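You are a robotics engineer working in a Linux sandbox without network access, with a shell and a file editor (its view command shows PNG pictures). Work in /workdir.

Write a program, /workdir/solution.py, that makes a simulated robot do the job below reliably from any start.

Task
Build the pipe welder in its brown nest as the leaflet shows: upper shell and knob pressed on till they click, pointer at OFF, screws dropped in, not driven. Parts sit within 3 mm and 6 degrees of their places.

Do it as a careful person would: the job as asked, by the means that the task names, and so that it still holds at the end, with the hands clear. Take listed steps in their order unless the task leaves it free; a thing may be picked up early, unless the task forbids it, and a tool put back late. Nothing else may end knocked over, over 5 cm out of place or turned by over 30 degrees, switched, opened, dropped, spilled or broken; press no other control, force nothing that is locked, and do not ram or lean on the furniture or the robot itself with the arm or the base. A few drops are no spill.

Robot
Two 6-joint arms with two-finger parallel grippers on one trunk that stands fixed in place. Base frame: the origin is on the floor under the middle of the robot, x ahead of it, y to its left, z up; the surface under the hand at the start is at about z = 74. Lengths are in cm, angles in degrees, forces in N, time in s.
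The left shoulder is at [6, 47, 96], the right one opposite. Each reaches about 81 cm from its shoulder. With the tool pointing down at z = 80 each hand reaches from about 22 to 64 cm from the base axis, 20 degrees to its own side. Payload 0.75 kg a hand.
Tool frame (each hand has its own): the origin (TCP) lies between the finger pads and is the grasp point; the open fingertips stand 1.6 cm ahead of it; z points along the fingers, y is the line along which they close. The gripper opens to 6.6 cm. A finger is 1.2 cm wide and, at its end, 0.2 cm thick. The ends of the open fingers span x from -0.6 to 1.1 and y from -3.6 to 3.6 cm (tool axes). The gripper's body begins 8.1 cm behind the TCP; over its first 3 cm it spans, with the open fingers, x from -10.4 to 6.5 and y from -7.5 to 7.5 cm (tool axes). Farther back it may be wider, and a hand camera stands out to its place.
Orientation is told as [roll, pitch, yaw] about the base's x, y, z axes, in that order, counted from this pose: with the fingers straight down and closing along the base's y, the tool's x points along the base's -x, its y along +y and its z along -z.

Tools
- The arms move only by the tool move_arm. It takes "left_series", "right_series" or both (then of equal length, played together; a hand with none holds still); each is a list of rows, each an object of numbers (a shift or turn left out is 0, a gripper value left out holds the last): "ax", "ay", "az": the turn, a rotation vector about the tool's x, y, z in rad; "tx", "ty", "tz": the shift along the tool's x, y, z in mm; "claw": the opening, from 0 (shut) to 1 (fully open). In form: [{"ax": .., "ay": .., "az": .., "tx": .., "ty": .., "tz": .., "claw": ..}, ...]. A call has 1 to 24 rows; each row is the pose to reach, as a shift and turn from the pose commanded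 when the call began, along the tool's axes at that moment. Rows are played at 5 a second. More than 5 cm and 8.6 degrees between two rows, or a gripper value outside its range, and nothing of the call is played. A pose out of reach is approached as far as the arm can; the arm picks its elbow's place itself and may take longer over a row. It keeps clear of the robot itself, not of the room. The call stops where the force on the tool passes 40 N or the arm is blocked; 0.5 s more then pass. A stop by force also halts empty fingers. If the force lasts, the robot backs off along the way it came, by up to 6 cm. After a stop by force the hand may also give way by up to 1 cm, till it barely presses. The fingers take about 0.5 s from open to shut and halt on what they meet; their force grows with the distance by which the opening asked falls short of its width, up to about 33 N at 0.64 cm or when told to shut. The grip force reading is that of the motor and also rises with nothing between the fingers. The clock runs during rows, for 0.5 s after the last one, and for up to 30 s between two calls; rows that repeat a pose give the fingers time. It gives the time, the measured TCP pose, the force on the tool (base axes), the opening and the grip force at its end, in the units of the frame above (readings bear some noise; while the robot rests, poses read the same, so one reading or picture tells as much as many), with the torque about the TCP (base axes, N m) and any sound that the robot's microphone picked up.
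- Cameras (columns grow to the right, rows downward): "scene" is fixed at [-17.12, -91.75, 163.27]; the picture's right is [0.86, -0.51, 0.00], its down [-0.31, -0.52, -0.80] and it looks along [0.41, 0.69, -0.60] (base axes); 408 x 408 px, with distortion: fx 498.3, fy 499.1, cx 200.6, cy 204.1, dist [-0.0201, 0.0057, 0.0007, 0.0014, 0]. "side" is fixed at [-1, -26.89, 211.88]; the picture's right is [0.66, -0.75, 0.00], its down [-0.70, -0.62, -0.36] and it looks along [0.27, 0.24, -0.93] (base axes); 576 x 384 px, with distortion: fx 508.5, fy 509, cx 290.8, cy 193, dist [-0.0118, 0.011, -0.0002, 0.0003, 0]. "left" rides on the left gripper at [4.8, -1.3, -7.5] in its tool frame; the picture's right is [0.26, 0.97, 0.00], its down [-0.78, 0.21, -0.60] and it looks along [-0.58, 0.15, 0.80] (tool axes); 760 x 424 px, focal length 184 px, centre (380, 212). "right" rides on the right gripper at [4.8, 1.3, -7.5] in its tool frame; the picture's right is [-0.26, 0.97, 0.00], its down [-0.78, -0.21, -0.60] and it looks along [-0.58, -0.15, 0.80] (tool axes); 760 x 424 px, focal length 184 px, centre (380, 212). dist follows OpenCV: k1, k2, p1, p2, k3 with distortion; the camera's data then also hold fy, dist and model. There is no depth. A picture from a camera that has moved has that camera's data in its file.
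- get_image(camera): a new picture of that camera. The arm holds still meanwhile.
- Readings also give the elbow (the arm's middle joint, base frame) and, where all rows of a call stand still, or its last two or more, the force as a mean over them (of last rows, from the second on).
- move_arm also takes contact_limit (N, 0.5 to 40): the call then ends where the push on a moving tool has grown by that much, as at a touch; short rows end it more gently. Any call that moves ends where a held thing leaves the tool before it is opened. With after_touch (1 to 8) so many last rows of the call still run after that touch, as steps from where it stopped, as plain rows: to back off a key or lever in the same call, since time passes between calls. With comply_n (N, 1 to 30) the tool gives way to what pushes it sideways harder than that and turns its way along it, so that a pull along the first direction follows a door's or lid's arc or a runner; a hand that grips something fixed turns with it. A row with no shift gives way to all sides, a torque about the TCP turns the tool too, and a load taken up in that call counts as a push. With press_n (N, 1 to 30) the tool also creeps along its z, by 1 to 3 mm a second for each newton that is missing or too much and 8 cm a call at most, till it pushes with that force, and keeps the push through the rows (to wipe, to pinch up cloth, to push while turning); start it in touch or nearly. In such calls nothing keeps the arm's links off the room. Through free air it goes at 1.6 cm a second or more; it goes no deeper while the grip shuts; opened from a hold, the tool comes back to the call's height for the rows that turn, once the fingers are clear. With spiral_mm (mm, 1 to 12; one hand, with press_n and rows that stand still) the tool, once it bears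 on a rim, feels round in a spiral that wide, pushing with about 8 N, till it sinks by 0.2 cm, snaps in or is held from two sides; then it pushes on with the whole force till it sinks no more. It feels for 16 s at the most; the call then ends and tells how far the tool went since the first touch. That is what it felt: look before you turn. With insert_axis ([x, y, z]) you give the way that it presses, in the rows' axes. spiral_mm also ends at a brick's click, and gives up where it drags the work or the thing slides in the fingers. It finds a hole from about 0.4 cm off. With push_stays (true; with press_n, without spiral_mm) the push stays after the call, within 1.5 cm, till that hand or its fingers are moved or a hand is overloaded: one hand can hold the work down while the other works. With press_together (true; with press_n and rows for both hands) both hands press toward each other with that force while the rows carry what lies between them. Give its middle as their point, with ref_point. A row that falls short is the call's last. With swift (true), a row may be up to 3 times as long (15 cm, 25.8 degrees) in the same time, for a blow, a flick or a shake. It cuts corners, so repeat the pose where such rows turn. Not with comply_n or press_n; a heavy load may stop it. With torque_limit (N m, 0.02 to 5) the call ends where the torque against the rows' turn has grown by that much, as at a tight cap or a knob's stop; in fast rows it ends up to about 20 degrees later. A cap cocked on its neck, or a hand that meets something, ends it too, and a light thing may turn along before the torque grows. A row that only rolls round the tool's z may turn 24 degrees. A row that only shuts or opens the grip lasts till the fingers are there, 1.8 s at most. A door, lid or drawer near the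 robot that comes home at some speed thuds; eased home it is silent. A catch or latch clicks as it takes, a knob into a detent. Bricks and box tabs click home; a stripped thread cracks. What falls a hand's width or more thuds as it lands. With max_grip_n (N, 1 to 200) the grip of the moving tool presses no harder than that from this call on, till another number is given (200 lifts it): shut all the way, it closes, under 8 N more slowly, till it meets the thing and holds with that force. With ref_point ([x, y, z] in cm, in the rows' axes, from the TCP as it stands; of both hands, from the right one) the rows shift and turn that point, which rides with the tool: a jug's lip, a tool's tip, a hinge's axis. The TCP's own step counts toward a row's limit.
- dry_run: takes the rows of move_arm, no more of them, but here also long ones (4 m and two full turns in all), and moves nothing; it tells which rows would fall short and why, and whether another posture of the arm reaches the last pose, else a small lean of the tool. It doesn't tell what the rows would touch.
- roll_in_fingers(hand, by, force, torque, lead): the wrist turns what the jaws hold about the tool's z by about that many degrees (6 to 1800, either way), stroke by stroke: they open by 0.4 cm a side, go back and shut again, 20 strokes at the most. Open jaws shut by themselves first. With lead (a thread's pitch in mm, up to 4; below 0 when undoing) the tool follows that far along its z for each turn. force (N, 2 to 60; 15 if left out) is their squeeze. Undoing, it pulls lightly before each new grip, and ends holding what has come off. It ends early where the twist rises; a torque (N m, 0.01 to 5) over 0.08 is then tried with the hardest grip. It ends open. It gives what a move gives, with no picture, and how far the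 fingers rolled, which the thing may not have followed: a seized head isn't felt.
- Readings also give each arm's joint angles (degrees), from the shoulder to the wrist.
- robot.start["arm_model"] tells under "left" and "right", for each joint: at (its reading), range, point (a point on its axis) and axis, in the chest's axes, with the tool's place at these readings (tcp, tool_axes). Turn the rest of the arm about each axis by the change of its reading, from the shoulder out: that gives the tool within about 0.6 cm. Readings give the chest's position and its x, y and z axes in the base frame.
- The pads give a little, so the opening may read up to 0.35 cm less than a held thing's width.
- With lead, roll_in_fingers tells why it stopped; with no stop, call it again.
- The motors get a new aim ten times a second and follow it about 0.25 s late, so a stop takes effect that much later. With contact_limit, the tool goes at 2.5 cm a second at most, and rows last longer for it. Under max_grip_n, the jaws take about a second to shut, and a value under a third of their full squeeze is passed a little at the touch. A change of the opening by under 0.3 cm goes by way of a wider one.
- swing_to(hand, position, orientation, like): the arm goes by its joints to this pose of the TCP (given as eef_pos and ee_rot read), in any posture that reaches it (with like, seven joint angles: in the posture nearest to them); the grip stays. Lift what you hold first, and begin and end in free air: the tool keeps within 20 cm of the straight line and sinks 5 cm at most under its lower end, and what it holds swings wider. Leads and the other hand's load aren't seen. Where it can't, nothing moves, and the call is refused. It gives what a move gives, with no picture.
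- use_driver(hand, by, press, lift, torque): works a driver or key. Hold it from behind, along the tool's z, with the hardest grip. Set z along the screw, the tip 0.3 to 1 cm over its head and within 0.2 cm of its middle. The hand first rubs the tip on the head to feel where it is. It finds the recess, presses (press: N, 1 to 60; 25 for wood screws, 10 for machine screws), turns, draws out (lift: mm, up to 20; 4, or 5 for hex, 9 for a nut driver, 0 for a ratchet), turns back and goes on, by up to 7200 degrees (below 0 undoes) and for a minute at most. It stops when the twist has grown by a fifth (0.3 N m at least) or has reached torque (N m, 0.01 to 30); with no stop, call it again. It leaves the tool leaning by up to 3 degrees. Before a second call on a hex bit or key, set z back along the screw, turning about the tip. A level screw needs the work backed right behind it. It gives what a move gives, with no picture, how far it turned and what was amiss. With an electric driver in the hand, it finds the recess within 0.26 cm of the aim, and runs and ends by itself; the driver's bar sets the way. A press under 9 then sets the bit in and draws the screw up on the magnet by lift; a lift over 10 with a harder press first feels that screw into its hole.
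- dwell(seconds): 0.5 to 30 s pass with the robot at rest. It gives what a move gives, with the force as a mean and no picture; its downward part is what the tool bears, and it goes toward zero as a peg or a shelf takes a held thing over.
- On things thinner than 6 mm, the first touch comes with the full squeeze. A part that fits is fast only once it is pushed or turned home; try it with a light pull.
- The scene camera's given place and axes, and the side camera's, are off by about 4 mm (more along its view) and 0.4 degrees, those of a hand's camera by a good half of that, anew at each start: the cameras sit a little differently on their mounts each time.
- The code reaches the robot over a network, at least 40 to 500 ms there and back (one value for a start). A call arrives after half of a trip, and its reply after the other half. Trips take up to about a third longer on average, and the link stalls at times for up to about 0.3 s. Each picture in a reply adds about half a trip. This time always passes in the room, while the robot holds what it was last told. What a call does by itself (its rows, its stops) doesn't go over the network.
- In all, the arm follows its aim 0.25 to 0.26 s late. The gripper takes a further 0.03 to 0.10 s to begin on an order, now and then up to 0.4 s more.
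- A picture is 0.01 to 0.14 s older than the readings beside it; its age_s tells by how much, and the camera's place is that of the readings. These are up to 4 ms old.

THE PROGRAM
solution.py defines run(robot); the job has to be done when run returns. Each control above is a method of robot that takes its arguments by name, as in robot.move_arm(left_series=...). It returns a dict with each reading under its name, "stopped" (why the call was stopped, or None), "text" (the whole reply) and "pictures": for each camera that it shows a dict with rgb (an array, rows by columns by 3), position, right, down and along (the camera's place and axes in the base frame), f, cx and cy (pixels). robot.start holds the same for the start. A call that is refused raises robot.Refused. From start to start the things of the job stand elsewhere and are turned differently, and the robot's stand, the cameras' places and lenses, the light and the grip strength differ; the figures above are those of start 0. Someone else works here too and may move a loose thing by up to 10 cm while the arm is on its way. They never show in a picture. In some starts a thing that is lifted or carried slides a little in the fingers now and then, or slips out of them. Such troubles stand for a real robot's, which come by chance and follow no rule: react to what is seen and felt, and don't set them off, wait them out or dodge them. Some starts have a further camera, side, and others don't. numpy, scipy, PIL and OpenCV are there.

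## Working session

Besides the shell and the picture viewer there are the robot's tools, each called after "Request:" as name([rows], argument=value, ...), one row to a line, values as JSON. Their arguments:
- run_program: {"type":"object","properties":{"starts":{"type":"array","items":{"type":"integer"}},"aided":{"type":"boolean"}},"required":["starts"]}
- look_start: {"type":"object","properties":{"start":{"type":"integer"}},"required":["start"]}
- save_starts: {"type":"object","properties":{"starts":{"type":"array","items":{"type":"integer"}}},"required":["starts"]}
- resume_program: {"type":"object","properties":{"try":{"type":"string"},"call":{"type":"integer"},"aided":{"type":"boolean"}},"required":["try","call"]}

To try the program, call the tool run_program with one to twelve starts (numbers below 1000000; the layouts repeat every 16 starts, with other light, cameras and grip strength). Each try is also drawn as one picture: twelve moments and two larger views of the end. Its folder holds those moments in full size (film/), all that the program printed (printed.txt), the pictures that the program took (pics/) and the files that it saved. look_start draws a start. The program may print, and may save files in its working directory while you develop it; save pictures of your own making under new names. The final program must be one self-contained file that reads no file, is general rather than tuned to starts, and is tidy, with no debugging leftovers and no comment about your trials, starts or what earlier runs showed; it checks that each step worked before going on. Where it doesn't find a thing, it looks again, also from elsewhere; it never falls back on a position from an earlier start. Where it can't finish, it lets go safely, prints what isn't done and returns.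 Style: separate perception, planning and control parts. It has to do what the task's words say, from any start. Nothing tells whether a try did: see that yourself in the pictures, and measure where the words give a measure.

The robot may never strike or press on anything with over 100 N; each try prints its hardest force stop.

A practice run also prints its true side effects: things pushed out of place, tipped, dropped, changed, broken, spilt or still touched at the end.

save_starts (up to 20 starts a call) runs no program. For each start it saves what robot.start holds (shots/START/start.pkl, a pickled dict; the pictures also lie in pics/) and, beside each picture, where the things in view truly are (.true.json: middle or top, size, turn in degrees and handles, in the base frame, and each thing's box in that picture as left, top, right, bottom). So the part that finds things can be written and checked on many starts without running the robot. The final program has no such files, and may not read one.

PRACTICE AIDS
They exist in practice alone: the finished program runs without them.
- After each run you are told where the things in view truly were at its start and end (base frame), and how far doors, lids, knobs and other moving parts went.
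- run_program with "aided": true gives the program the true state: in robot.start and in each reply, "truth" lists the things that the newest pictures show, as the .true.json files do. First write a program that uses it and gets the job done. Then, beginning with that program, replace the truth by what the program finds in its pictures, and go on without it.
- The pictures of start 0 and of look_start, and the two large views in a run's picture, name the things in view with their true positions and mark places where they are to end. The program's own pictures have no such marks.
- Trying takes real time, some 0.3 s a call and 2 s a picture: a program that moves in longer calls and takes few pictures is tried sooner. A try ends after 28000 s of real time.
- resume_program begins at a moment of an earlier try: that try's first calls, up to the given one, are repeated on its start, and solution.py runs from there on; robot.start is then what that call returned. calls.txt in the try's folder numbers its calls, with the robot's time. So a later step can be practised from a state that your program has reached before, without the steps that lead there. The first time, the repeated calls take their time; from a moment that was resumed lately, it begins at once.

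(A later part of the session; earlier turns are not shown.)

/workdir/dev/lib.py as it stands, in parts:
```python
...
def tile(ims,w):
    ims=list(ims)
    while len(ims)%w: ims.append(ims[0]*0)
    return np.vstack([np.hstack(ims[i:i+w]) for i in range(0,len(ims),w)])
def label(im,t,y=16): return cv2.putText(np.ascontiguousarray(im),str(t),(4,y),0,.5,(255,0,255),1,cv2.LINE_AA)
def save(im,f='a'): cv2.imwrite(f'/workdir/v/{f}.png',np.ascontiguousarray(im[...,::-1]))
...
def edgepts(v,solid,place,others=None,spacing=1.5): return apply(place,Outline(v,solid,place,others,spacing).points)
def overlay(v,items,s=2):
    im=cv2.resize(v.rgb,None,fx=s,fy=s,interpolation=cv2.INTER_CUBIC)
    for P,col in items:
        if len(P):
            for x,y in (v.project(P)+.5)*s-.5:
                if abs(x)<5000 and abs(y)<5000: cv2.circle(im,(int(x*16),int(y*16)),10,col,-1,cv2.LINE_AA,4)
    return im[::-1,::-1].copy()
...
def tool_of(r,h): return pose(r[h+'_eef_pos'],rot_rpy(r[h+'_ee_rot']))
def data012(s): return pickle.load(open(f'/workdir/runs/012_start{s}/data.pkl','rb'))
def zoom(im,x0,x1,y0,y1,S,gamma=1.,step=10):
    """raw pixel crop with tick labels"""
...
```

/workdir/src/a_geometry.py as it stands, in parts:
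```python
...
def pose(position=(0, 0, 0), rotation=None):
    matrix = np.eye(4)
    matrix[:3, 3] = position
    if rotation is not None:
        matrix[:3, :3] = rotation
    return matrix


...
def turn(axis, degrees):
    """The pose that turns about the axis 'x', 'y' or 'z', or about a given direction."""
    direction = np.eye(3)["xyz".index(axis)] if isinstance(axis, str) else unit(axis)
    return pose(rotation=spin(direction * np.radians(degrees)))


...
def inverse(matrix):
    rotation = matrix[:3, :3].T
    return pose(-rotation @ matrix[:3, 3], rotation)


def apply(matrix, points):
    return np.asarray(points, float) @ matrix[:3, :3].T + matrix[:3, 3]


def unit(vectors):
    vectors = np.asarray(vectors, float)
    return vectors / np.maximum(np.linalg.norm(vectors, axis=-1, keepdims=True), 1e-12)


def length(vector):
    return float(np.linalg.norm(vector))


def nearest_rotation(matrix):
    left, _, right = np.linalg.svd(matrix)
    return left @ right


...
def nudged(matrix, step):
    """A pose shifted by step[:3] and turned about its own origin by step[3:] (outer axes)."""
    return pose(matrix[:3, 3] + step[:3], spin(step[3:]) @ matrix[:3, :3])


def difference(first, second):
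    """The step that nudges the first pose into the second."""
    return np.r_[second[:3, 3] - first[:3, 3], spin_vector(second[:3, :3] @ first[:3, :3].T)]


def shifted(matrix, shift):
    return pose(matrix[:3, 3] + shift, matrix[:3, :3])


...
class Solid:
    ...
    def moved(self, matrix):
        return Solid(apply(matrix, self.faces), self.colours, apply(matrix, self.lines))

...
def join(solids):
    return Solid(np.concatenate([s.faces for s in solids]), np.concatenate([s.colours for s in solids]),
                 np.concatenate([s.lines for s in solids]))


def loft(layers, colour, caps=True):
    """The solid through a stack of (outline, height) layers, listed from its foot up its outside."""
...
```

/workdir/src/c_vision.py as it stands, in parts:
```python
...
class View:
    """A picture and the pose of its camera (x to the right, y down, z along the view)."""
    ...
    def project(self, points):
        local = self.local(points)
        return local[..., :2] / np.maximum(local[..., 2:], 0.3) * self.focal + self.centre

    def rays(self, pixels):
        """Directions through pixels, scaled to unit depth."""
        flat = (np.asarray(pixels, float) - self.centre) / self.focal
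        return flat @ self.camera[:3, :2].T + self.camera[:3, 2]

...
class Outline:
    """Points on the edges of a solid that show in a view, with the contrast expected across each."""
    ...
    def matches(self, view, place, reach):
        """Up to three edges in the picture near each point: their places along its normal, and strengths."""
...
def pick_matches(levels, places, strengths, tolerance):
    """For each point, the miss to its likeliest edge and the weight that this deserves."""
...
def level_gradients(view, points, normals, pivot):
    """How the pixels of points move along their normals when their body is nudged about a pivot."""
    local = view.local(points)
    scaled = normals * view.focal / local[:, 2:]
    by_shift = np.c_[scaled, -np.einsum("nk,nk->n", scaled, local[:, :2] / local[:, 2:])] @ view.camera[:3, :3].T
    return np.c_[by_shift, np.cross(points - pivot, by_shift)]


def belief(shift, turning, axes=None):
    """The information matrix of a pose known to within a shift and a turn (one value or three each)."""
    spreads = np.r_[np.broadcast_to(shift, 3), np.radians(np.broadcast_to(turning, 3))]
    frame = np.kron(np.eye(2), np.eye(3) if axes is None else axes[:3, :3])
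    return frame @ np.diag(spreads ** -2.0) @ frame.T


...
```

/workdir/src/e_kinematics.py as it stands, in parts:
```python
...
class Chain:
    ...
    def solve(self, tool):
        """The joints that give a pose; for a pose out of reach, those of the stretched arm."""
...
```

View /workdir/v/a.png

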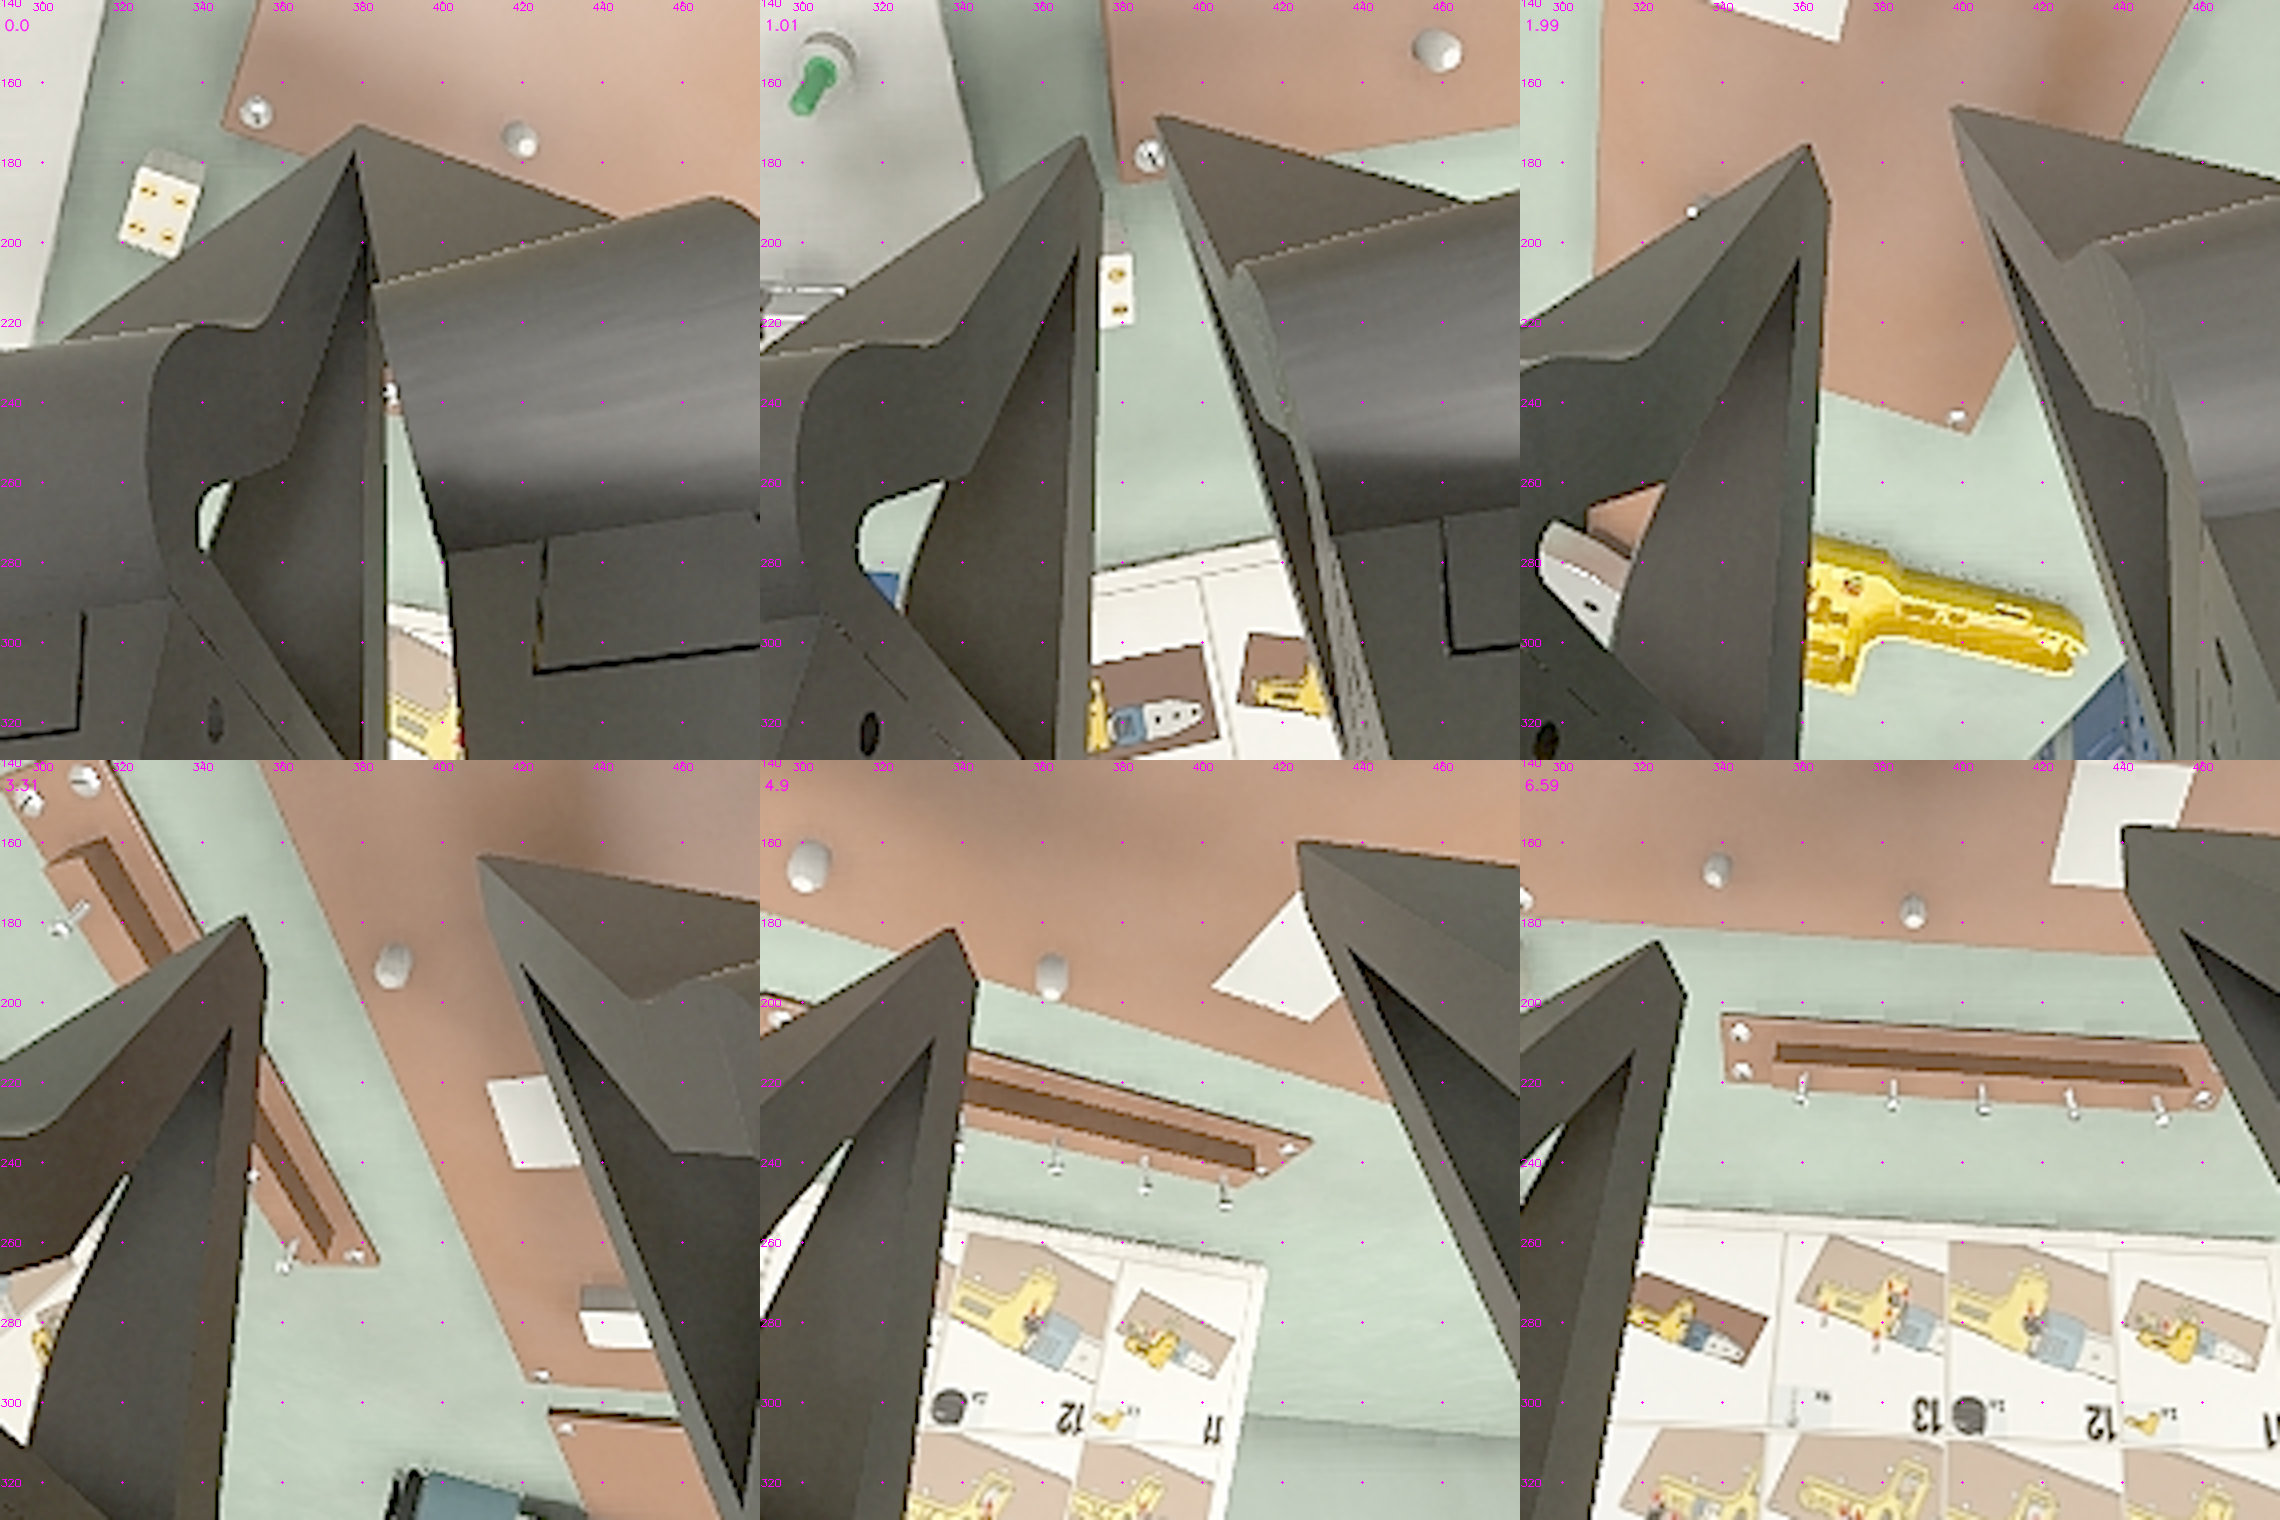

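```bash
cd /workdir; cat > dev/t1.py <<'E'
from lib import *
m,sh=data012(4)
save(tile([label(zoom(sh[i][2]['rgb'],0,760,140,424,1.5,.45,40),sh[i][3][sh[i][1]+'_finger_gap'],30) for i in (13,14,15,16,17,6)],2))
def tri(obs,sign):
    A=np.zeros((3,3));b=np.zeros(3);L=[]
    for i,px in obs.items():
        s=sh[i]; v=View(s[2]); v.camera=shifted(inverse(tool_of(s[3],s[1]))@v.camera,[0,-sign*s[3][s[1]+'_finger_gap']/2,0])
        d=unit(v.rays(np.array(px,float))); M=np.eye(3)-np.outer(d,d); A+=M; b+=M@v.eye; L.append((v,px))
    p=np.linalg.solve(A,b); return p,[np.round(length(v.project(p)-px),1) for v,px in L]
print('A-',tri({14:(370.5,173.5),15:(361.5,175.5),16:(350.5,178.5),17:(337,181.5),6:(324,184.5)},-1))
print('B-',tri({14:(375,188),15:(366.5,190),16:(356,193),17:(344,196),6:(331,198.5)},-1))
print('A+',tri({14:(388,168.5),15:(397.5,166),16:(409,163.5),17:(424,160),6:(440,156)},1))
print('W-',tri({14:(369.5,200),15:(359.5,203),16:(347,205.5),17:(333.5,208.5),6:(318.5,211)},-1))
print('K-',tri({13:(353,222),14:(334,226),15:(318,229),16:(298,233)},-1))
print('K+',tri({13:(383,211.5),14:(405,209),15:(425,205),16:(448,199.5)},1))
E
cd dev; python t1.py
```

```text
A- (array([0.694, 0.184, 1.961]), [np.float64(0.7), np.float64(0.7), np.float64(0.8), np.float64(0.3), np.float64(0.5)])
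B- (array([-0.319,  0.162,  2.04 ]), [np.float64(1.2), np.float64(0.4), np.float64(0.7), np.float64(0.5), np.float64(0.3)])
A+ (array([0.645, 0.198, 2.122]), [np.float64(1.3), np.float64(0.6), np.float64(0.8), np.float64(0.4), np.float64(0.6)])
W- (array([ 0.016, -0.008,  0.33 ]), [np.float64(1.3), np.float64(1.3), np.float64(0.6), np.float64(0.4), np.float64(0.9)])
K- (array([ 1.726, -0.365, -3.405]), [np.float64(0.8), np.float64(1.9), np.float64(1.1), np.float64(0.7)])
K+ (array([ 2.116,  0.661, -3.813]), [np.float64(1.6), np.float64(1.9), np.float64(2.7), np.float64(1.8)])
```

View /workdir/v/a.png

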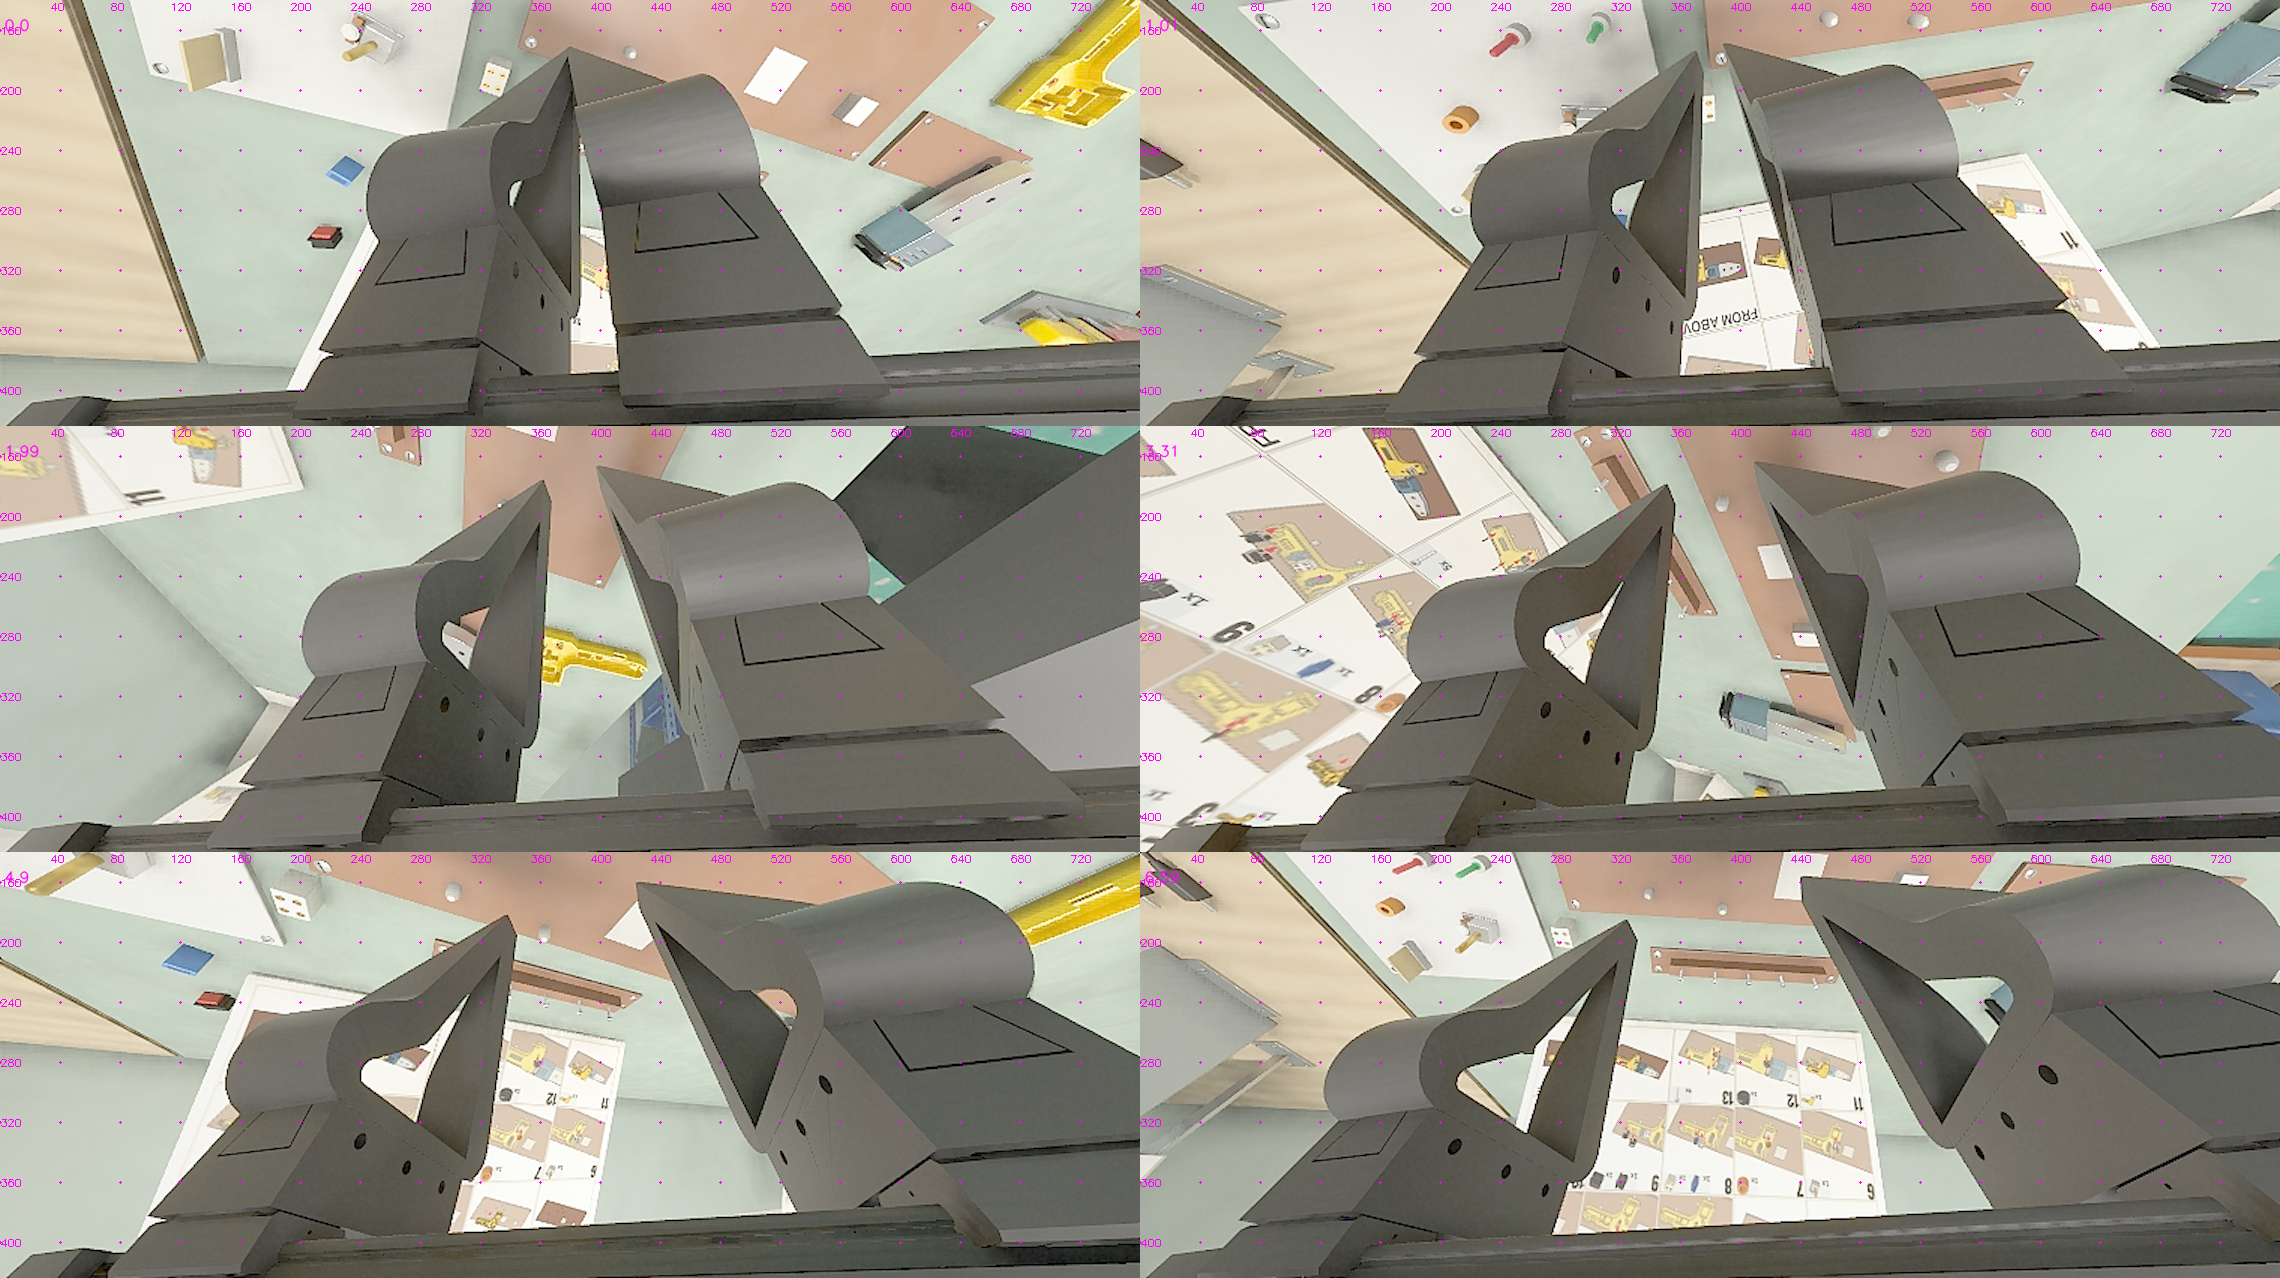

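```bash
cd /workdir; cat > dev/fitter.py <<'E'
from lib import *
class Group:
    """one pose of the solid, seen in several views: items=[(view,arg)]"""
    def __init__(s,place,prior,items,others=None): s.place=place; s.expected=place.copy(); s.prior=prior; s.items=items; s.others=others
def bundle(build,P,free,groups,reaches=(4,3,2,2),spacing=3.,spread=.5,rim=False,verbose=True,noise=1.2):
    P=dict(P); P0=dict(P); n=len(free); sp=np.array([spread.get(k,.5) if isinstance(spread,dict) else spread for k in free])
    for reach in reaches:
        cache={}
        def get(arg):
            if arg not in cache:
                S=build(P,arg); cache[arg]=(S,np.array([(build({**P,k:P[k]+1e-3},arg).lines-S.lines)/1e-3 for k in free]).reshape(n,-1,2,3) if n else np.zeros((0,len(S.lines),2,3)))
            return cache[arg]
        obs=[]
        for g in groups:
            o=[]
            for v,arg in g.items:
                S,dL=get(arg); ol=Outline(v,S,g.place,g.others,spacing)
                if len(ol)<6: continue
                pl,st=ol.matches(v,g.place,reach)
                if rim: st=st*ol.rim[:,None]
                dP=dL[:,ol.line,0]*(1-ol.share)[:,None]+dL[:,ol.line,1]*ol.share[:,None]
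                o.append((v,ol,pl,st,dP))
            obs.append(o)
        dp=np.zeros(n); cur=np.array([P[k]-P0[k] for k in free])
        for tol in np.geomspace(reach,max(.8,reach/3),5):
            H=np.diag(sp**-2.); b=-H@(cur+dp); back=[]; W=[];M=[]
            for g,o in zip(groups,obs):
                A=g.prior.copy(); a=g.prior@difference(g.place,g.expected); B=np.zeros((6,n)); gw=[]
                for v,ol,pl,st,dP in o:
                    pts=apply(g.place,ol.points+np.einsum('k,knj->nj',dp,dP)); lv=np.einsum('nk,nk->n',v.project(pts),ol.normals)
                    mi,w=pick_matches(lv,pl,st,tol); G=level_gradients(v,pts,ol.normals,g.place[:3,3]); J=np.einsum('nj,knj->nk',G[:,:3]@g.place[:3,:3],dP)
                    W.append(w);M.append(mi);gw.append(w); w=w/noise**2
                    A+=(G.T*w)@G; a+=(G.T*w)@mi; B+=(G.T*w)@J; H+=(J.T*w)@J; b+=(J.T*w)@mi
                Ai=np.linalg.inv(A); H-=B.T@Ai@B; b-=B.T@Ai@a; back.append((Ai,a,B)); g.cov=Ai; g.support=np.concatenate(gw).mean() if gw else 0; g.count=sum(map(len,gw))
            d=np.linalg.solve(H,b) if n else np.zeros(0); dp+=d
            for g,(Ai,a,B) in zip(groups,back): g.place=nudged(g.place,Ai@(a-B@d))
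        for k,x in zip(free,dp): P[k]+=x
        W=np.concatenate(W);M=np.concatenate(M)
        if verbose: print('reach',reach,'n',len(W),'support %.3f rms %.3f'%(W.mean(),np.sqrt((W*M*M).sum()/W.sum())))
    if verbose and n:
        sd=np.sqrt(np.diag(np.linalg.inv(H))); print(' '.join('%s=%.3f%s'%(k,P[k],'' if e<.012 else '(%.2f)'%e) for k,e in zip(free,sd)))
    return P
E
cat > dev/t1.py <<'E'
from lib import *
m,sh=data012(4)
def tri(obs,sign):
    A=np.zeros((3,3));b=np.zeros(3);L=[]
    for i,px in obs.items():
        s=sh[i]; v=View(s[2]); v.camera=shifted(inverse(tool_of(s[3],s[1]))@v.camera,[0,-sign*s[3][s[1]+'_finger_gap']/2,0])
        d=unit(v.rays(np.array(px,float))); M=np.eye(3)-np.outer(d,d); A+=M; b+=M@v.eye; L.append((v,px))
    p=np.linalg.solve(A,b); return p,[round(length(v.project(p)-px),1) for v,px in L]
print('outer junction',tri({14:(228.7,303.3),15:(207.3,306),16:(187.3,310.7),17:(160.7,315.3),6:(131.3,320.7)},-1))
print('inner junction',tri({14:(304.7,294),15:(284.7,297.3),16:(258.7,301.3),17:(228,304.7),6:(196,310.7)},-1))
print('base outer',tri({15:(160.7,377.3),17:(98.7,383.3),6:(65.3,386)},-1))
print('back',tri({15:(355.3,352.7),16:(338,354.7),17:(321.3,355.3),6:(300.7,356.7)},-1))
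E
cd dev; python t1.py
```

```text
outer junction (array([ 1.707, -2.466, -5.387]), [3.9, 1.7, 2.3, 1.1, 1.8])
inner junction (array([ 1.64 , -0.625, -5.373]), [3.3, 2.0, 2.7, 0.4, 1.4])
base outer (array([ 1.846, -2.153, -6.634]), [0.9, 1.2, 2.1])
back (array([-3.001, -0.676, -5.072]), [0.7, 1.2, 1.0, 1.7])
```

```bash
cd /workdir; cat > dev/f_finger.py <<'E'
from fitter import *
P=dict(xa=.58,xb=-.5,za=1.6,zb=1.6,ya=.2,yb=.2,y0=0.,s=.1,kx=1.65,kz=-3.7,ky=2.2,cx=1.55,cz=-4.6,cr=.85,cy=2.6,jx=1.65,jz=-5.45,bx=-3.1,bz=-5.3,by=2.3,ex=1.9,ez=-6.7,ey=2.35)
def finger(P):
    arc=[(P['cx']+P['cr']*np.cos(a),P['cz']+P['cr']*np.sin(a),P['cy']) for a in np.radians([-50,-15,20,55])]
    prof=np.array([(P['xb'],P['zb'],P['yb']),(P['bx'],P['bz'],P['by']),(-2.6,-7,P['ey']),(P['ex'],P['ez'],P['ey']),(P['jx'],P['jz'],P['cy'])]+arc+[(P['kx'],P['kz'],P['ky']),(P['xa'],P['za'],P['ya'])])
    o=prof[:,:2]; inner=P['y0']+P['s']*(1.6-o[:,1])
    return o,inner,prof[:,2]
def build(P,gap):
    o,i,u=finger(P); R=turn('x',90)
    return (loft([(o,-gap/2-u),(o,-gap/2-i)],(45,45,45))+loft([(o,gap/2+i),(o,gap/2+u)],(45,45,45))).moved(R)
G=[]
for s in (0,1,4,6,8,10,12,13):
    m,sh=data012(s)
    for h in ('right','left'):
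        ss=[x for x in sh if x[1]==h]; cam=[inverse(tool_of(x[3],h))@View(x[2]).camera for x in ss]
        c=pose(np.median([k[:3,3] for k in cam],0),nearest_rotation(sum(k[:3,:3] for k in cam))); items=[]
        for x in ss[-12:]:
            gap=round(x[3][h+'_finger_gap'],2)
            if gap<.5: continue
            v=View(x[2],shifted(c,-c[:3,3])); v.hidden[300:]=1; items.append((v,gap))
        g=Group(pose(-c[:3,3]),belief(.2,.25),items); g.c=c; g.name=(s,h); G.append(g)
# pivot at the camera: express the solid about the camera
def fit(P,free,reaches):
    return bundle(build,P,free,G,reaches,spacing=6.,rim=True)
for g in G:
    t=-g.c[:3,3]; K=np.eye(6); K[:3,3:]=np.array([[0,-t[2],t[1]],[t[2],0,-t[0]],[-t[1],t[0],0]]); g.prior=K.T@g.prior@K
P=fit(P,[],(12,8))
P=fit(P,[k for k in P if k not in('ex','ez','ey','yb','ya')],(10,6,4,3,2))
for g in G: print(g.name,g.c[:3,3],difference(g.expected,g.place)*[1,1,1,57.3,57.3,57.3],round(g.support,2))
pickle.dump((P,[(g.name,g.c,g.place) for g in G]),open('finger.pkl','wb'))
g=G[4]
save(tile([overlay(v,[(edgepts(v,build(P,a),g.place,None,3),(255,0,0))],2)[200:600,200:1300] for v,a in g.items[1:7]],2))
E
cd dev; time python f_finger.py
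```

```text
reach 12 n 37470 support 0.326 rms 1.454
reach 8 n 39558 support 0.310 rms 1.089
reach 10 n 40332 support 0.416 rms 0.909
reach 6 n 40350 support 0.369 rms 0.722
reach 4 n 39096 support 0.332 rms 0.547
reach 3 n 39976 support 0.305 rms 0.424
reach 2 n 39268 support 0.304 rms 0.331
xa=0.628(0.01) xb=-0.339(0.01) za=1.656(0.04) zb=1.603(0.05) y0=0.006 s=0.103 kx=1.657 kz=-3.508(0.04) ky=2.450 cx=1.484 cz=-4.853(0.04) cr=1.018 cy=2.650 jx=1.671 jz=-5.860(0.04) bx=-2.389(0.02) bz=-3.965(0.06) by=2.300(0.50)
(0, 'right') [ 4.802  1.245 -7.421] [ 0.379 -0.174 -0.125  0.08   0.447 -0.066] 0.3
(0, 'left') [ 4.73  -1.202 -7.598] [ 0.174  0.149 -0.043  0.056 -0.336 -0.209] 0.33
(1, 'right') [ 4.784  1.281 -7.423] [ 0.278  0.146 -0.082 -0.131  0.117 -0.124] 0.33
(1, 'left') [ 4.69  -1.276 -7.587] [-0.07   0.061  0.052 -0.175 -0.528  0.209] 0.35
(4, 'right') [ 4.782  1.266 -7.432] [ 0.001  0.163  0.41  -0.021 -0.255  0.147] 0.32
(4, 'left') [ 4.725 -1.203 -7.586] [-0.03   0.186 -0.224  0.052 -0.421 -0.304] 0.3
(6, 'right') [ 4.763  1.253 -7.445] [ 0.445  0.211 -0.348 -0.595  0.859  0.292] 0.16
(6, 'left') [ 4.81  -1.303 -7.579] [ 0.06   0.022  0.021 -0.075 -0.427 -0.272] 0.35
(8, 'right') [ 4.782  1.263 -7.438] [-0.128 -0.083  0.46   0.22  -0.587 -0.103] 0.35
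(8, 'left') [ 4.734 -1.216 -7.574] [ 0.31   0.08  -0.137  0.408  0.646  0.027] 0.17
(10, 'right') [ 4.784  1.281 -7.431] [ 0.155 -0.132  0.427 -0.266  0.461 -0.147] 0.26
(10, 'left') [ 4.707 -1.242 -7.581] [ 0.425  0.068 -0.38   0.11   0.064  0.153] 0.31
(12, 'right') [ 4.763  1.253 -7.425] [ 0.35  -0.244 -0.006  0.394 -0.262  0.064] 0.3
(12, 'left') [ 4.832 -1.291 -7.591] [ 0.182 -0.201 -0.196  0.192 -0.138 -0.033] 0.34
(13, 'right') [ 4.769  1.268 -7.435] [ 0.137 -0.076  0.151  0.099 -0.361  0.404] 0.34
(13, 'left') [ 4.76  -1.327 -7.57 ] [ 0.408 -0.105 -0.406  0.025  0.025  0.042] 0.34
real	0m5.979s
user	0m5.095s
sys	0m0.798s
```

View /workdir/v/a.png

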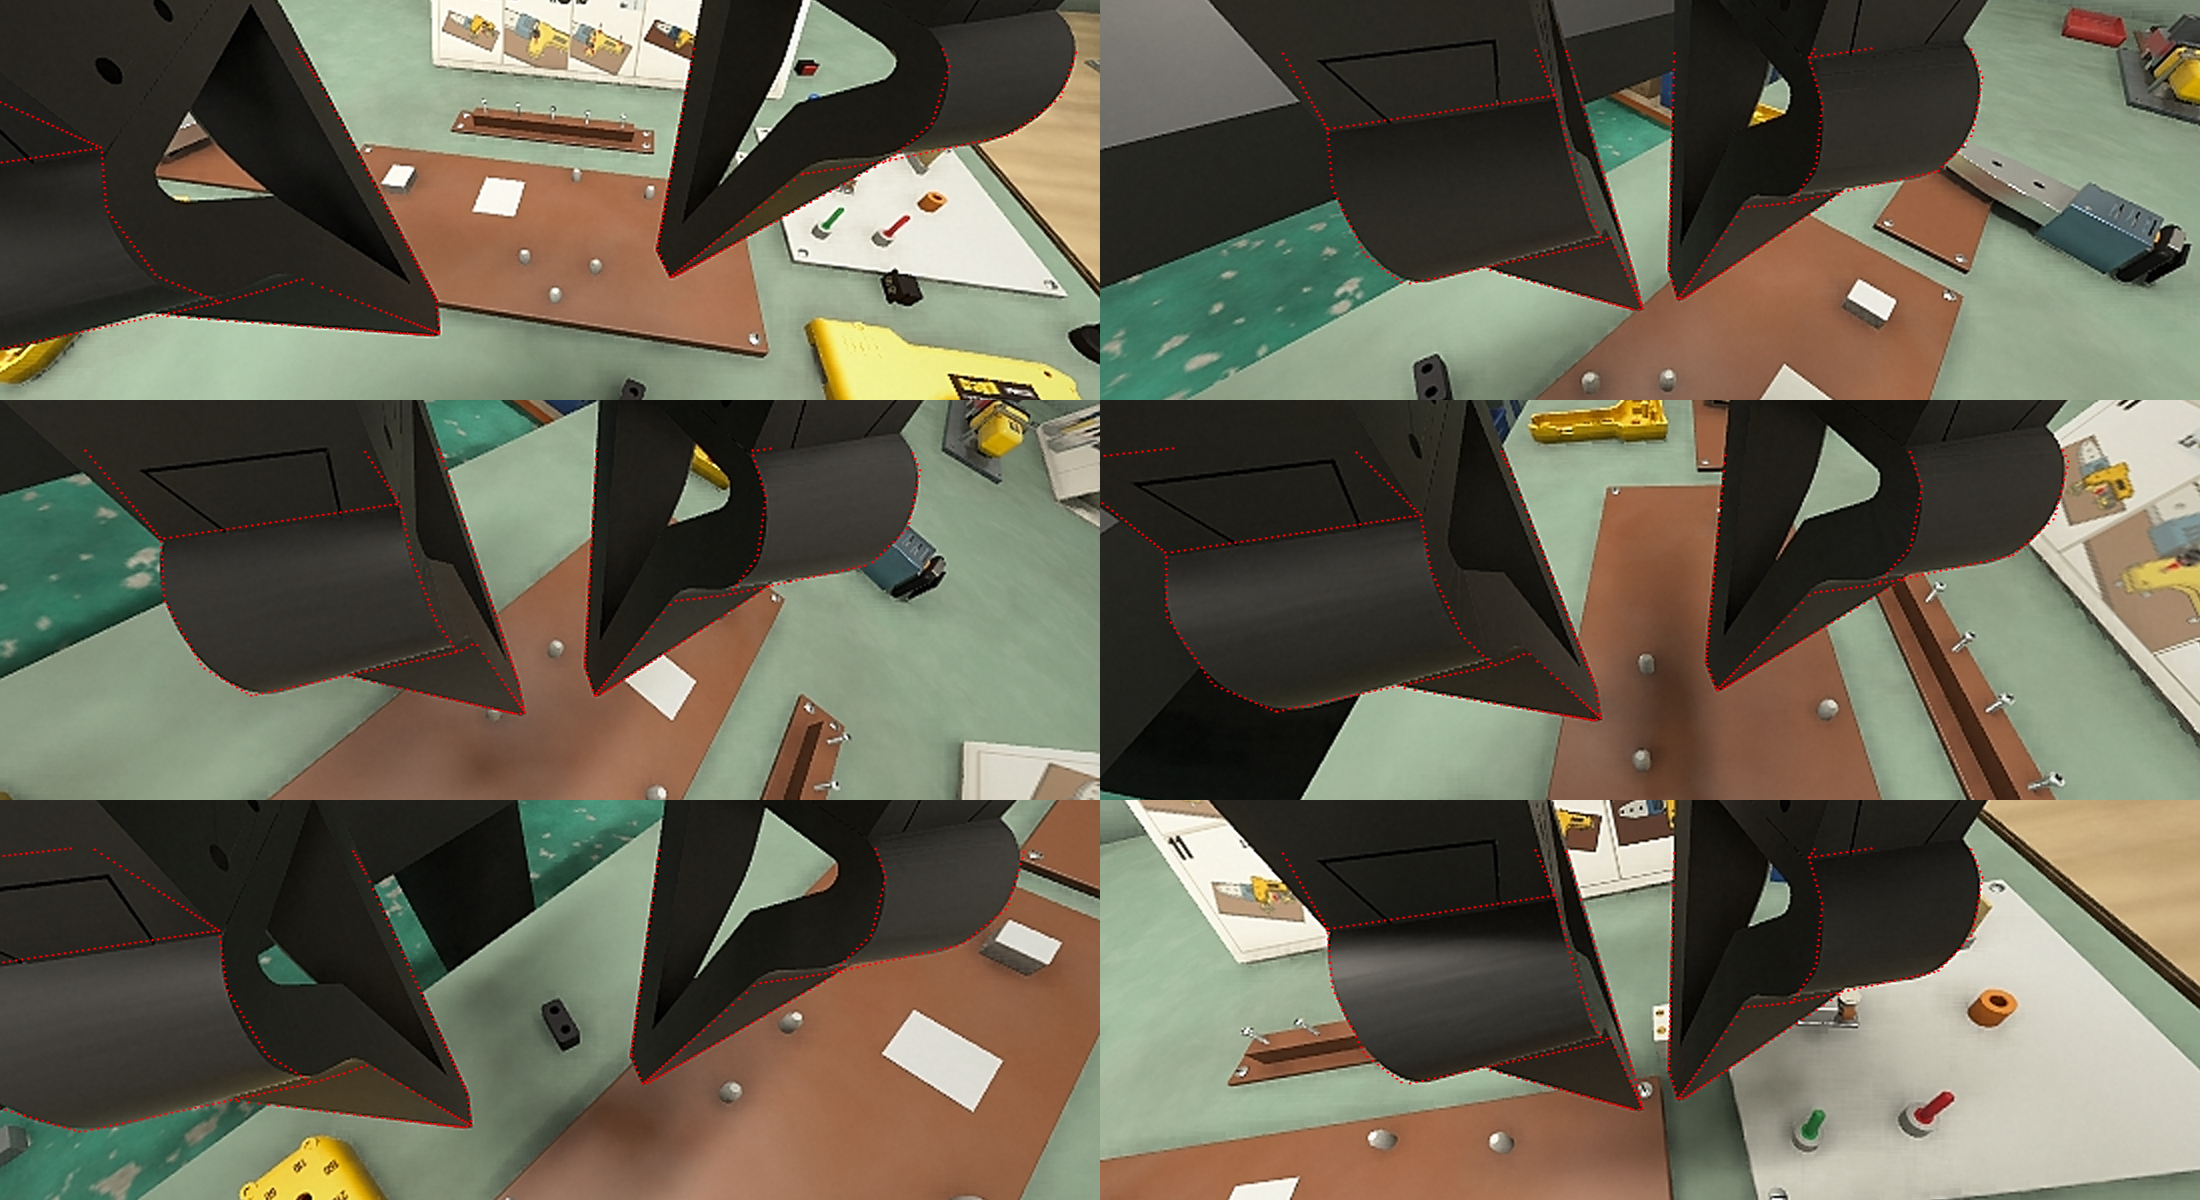

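```bash
cd /workdir/dev; python - <<'E'
import re
s=open('f_finger.py').read()
s=s.replace("P=dict(xa=.58,xb=-.5,za=1.6,zb=1.6,ya=.2,yb=.2,y0=0.,s=.1,kx=1.65,kz=-3.7,ky=2.2,cx=1.55,cz=-4.6,cr=.85,cy=2.6,jx=1.65,jz=-5.45,bx=-3.1,bz=-5.3,by=2.3,ex=1.9,ez=-6.7,ey=2.35)",
"P=dict(xa=.83,xb=-.14,za=1.63,zb=1.6,ya=.2,yb=.2,y0=0.,s=.103,kx=1.86,kz=-3.5,ky=2.45,cx=1.68,cz=-4.85,cr=1.02,cy=2.65,jx=1.87,jz=-5.86,bx=-2.7,bz=-5.3,by=2.3,ex=2.2,ez=-7.,ey=2.65,mx=2.15,mz=-3.88,my=2.6)")
s=s.replace("np.radians([-50,-15,20,55])]","np.radians([-50,-22,6,34])]+[(P['mx'],P['mz'],P['my'])]")
s=s.replace("P=fit(P,[],(12,8))","P=fit(P,[],(25,18,12,8))").replace("not in('ex','ez','ey','yb','ya')","not in('ez','yb','ya','bz','by')").replace("(10,6,4,3,2)","(8,6,4,3,2,2)").replace("v.hidden[300:]=1","v.hidden[335:]=1")
s+="\nprint(np.mean([difference(g.expected,g.place)*[1,1,1,57.3,57.3,57.3] for g in G],0))"
open('f_finger.py','w').write(s)
E
python f_finger.py
```

```text
reach 25 n 49212 support 0.443 rms 1.751
reach 18 n 48608 support 0.477 rms 1.130
reach 12 n 48076 support 0.471 rms 0.852
reach 8 n 48138 support 0.451 rms 0.662
reach 8 n 48312 support 0.476 rms 0.579
reach 6 n 48588 support 0.469 rms 0.474
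reach 4 n 49760 support 0.420 rms 0.386
reach 3 n 48020 support 0.410 rms 0.321
reach 2 n 48180 support 0.387 rms 0.274
reach 2 n 48970 support 0.381 rms 0.272
xa=0.840(0.05) xb=-0.132(0.05) za=1.656(0.02) zb=1.637(0.02) y0=0.004 s=0.102 kx=1.859(0.10) kz=-3.482(0.45) ky=2.477(0.20) cx=1.753(0.05) cz=-4.873 cr=0.982 cy=2.686 jx=1.918(0.05) jz=-5.866 bx=-2.659(0.05) ex=1.874(0.05) ey=2.731 mx=2.150(0.50) mz=-3.880(0.50) my=2.600(0.50)
(0, 'right') [ 4.802  1.245 -7.421] [ 0.211 -0.158 -0.283  0.119  0.203  0.045] 0.4
(0, 'left') [ 4.73  -1.202 -7.598] [-0.046  0.155 -0.002  0.186  0.104 -0.156] 0.39
(1, 'right') [ 4.784  1.281 -7.423] [ 0.081  0.152 -0.123 -0.076  0.278 -0.025] 0.36
(1, 'left') [ 4.69  -1.276 -7.587] [-0.29   0.065  0.094 -0.098 -0.057  0.235] 0.37
(4, 'right') [ 4.782  1.266 -7.432] [-0.222  0.154  0.452 -0.063  0.172  0.106] 0.39
(4, 'left') [ 4.725 -1.203 -7.586] [-0.254  0.197 -0.181  0.132 -0.037 -0.289] 0.4
(6, 'right') [ 4.763  1.253 -7.445] [ 0.376  0.225 -0.755 -0.083  0.047  0.003] 0.39
(6, 'left') [ 4.81  -1.303 -7.579] [-0.162  0.027  0.064  0.006  0.036 -0.25 ] 0.4
(8, 'right') [ 4.782  1.263 -7.438] [-0.35  -0.087  0.502  0.086 -0.152 -0.166] 0.38
(8, 'left') [ 4.734 -1.216 -7.574] [ 0.178  0.035 -0.415  0.084 -0.091 -0.198] 0.36
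(10, 'right') [ 4.784  1.281 -7.431] [-0.001 -0.106  0.216 -0.034 -0.017  0.041] 0.39
(10, 'left') [ 4.707 -1.242 -7.581] [ 0.244  0.055 -0.491  0.089 -0.071  0.033] 0.38
(12, 'right') [ 4.763  1.253 -7.425] [ 0.154 -0.237 -0.057  0.286 -0.192  0.082] 0.33
(12, 'left') [ 4.832 -1.291 -7.591] [-0.004 -0.208 -0.275  0.103 -0.027 -0.143] 0.38
(13, 'right') [ 4.769  1.268 -7.435] [-0.087 -0.083  0.198  0.06   0.053  0.405] 0.38
(13, 'left') [ 4.76  -1.327 -7.57 ] [ 0.225 -0.116 -0.507 -0.062 -0.034 -0.095] 0.39
[ 0.003  0.004 -0.098  0.046  0.013 -0.023]
```

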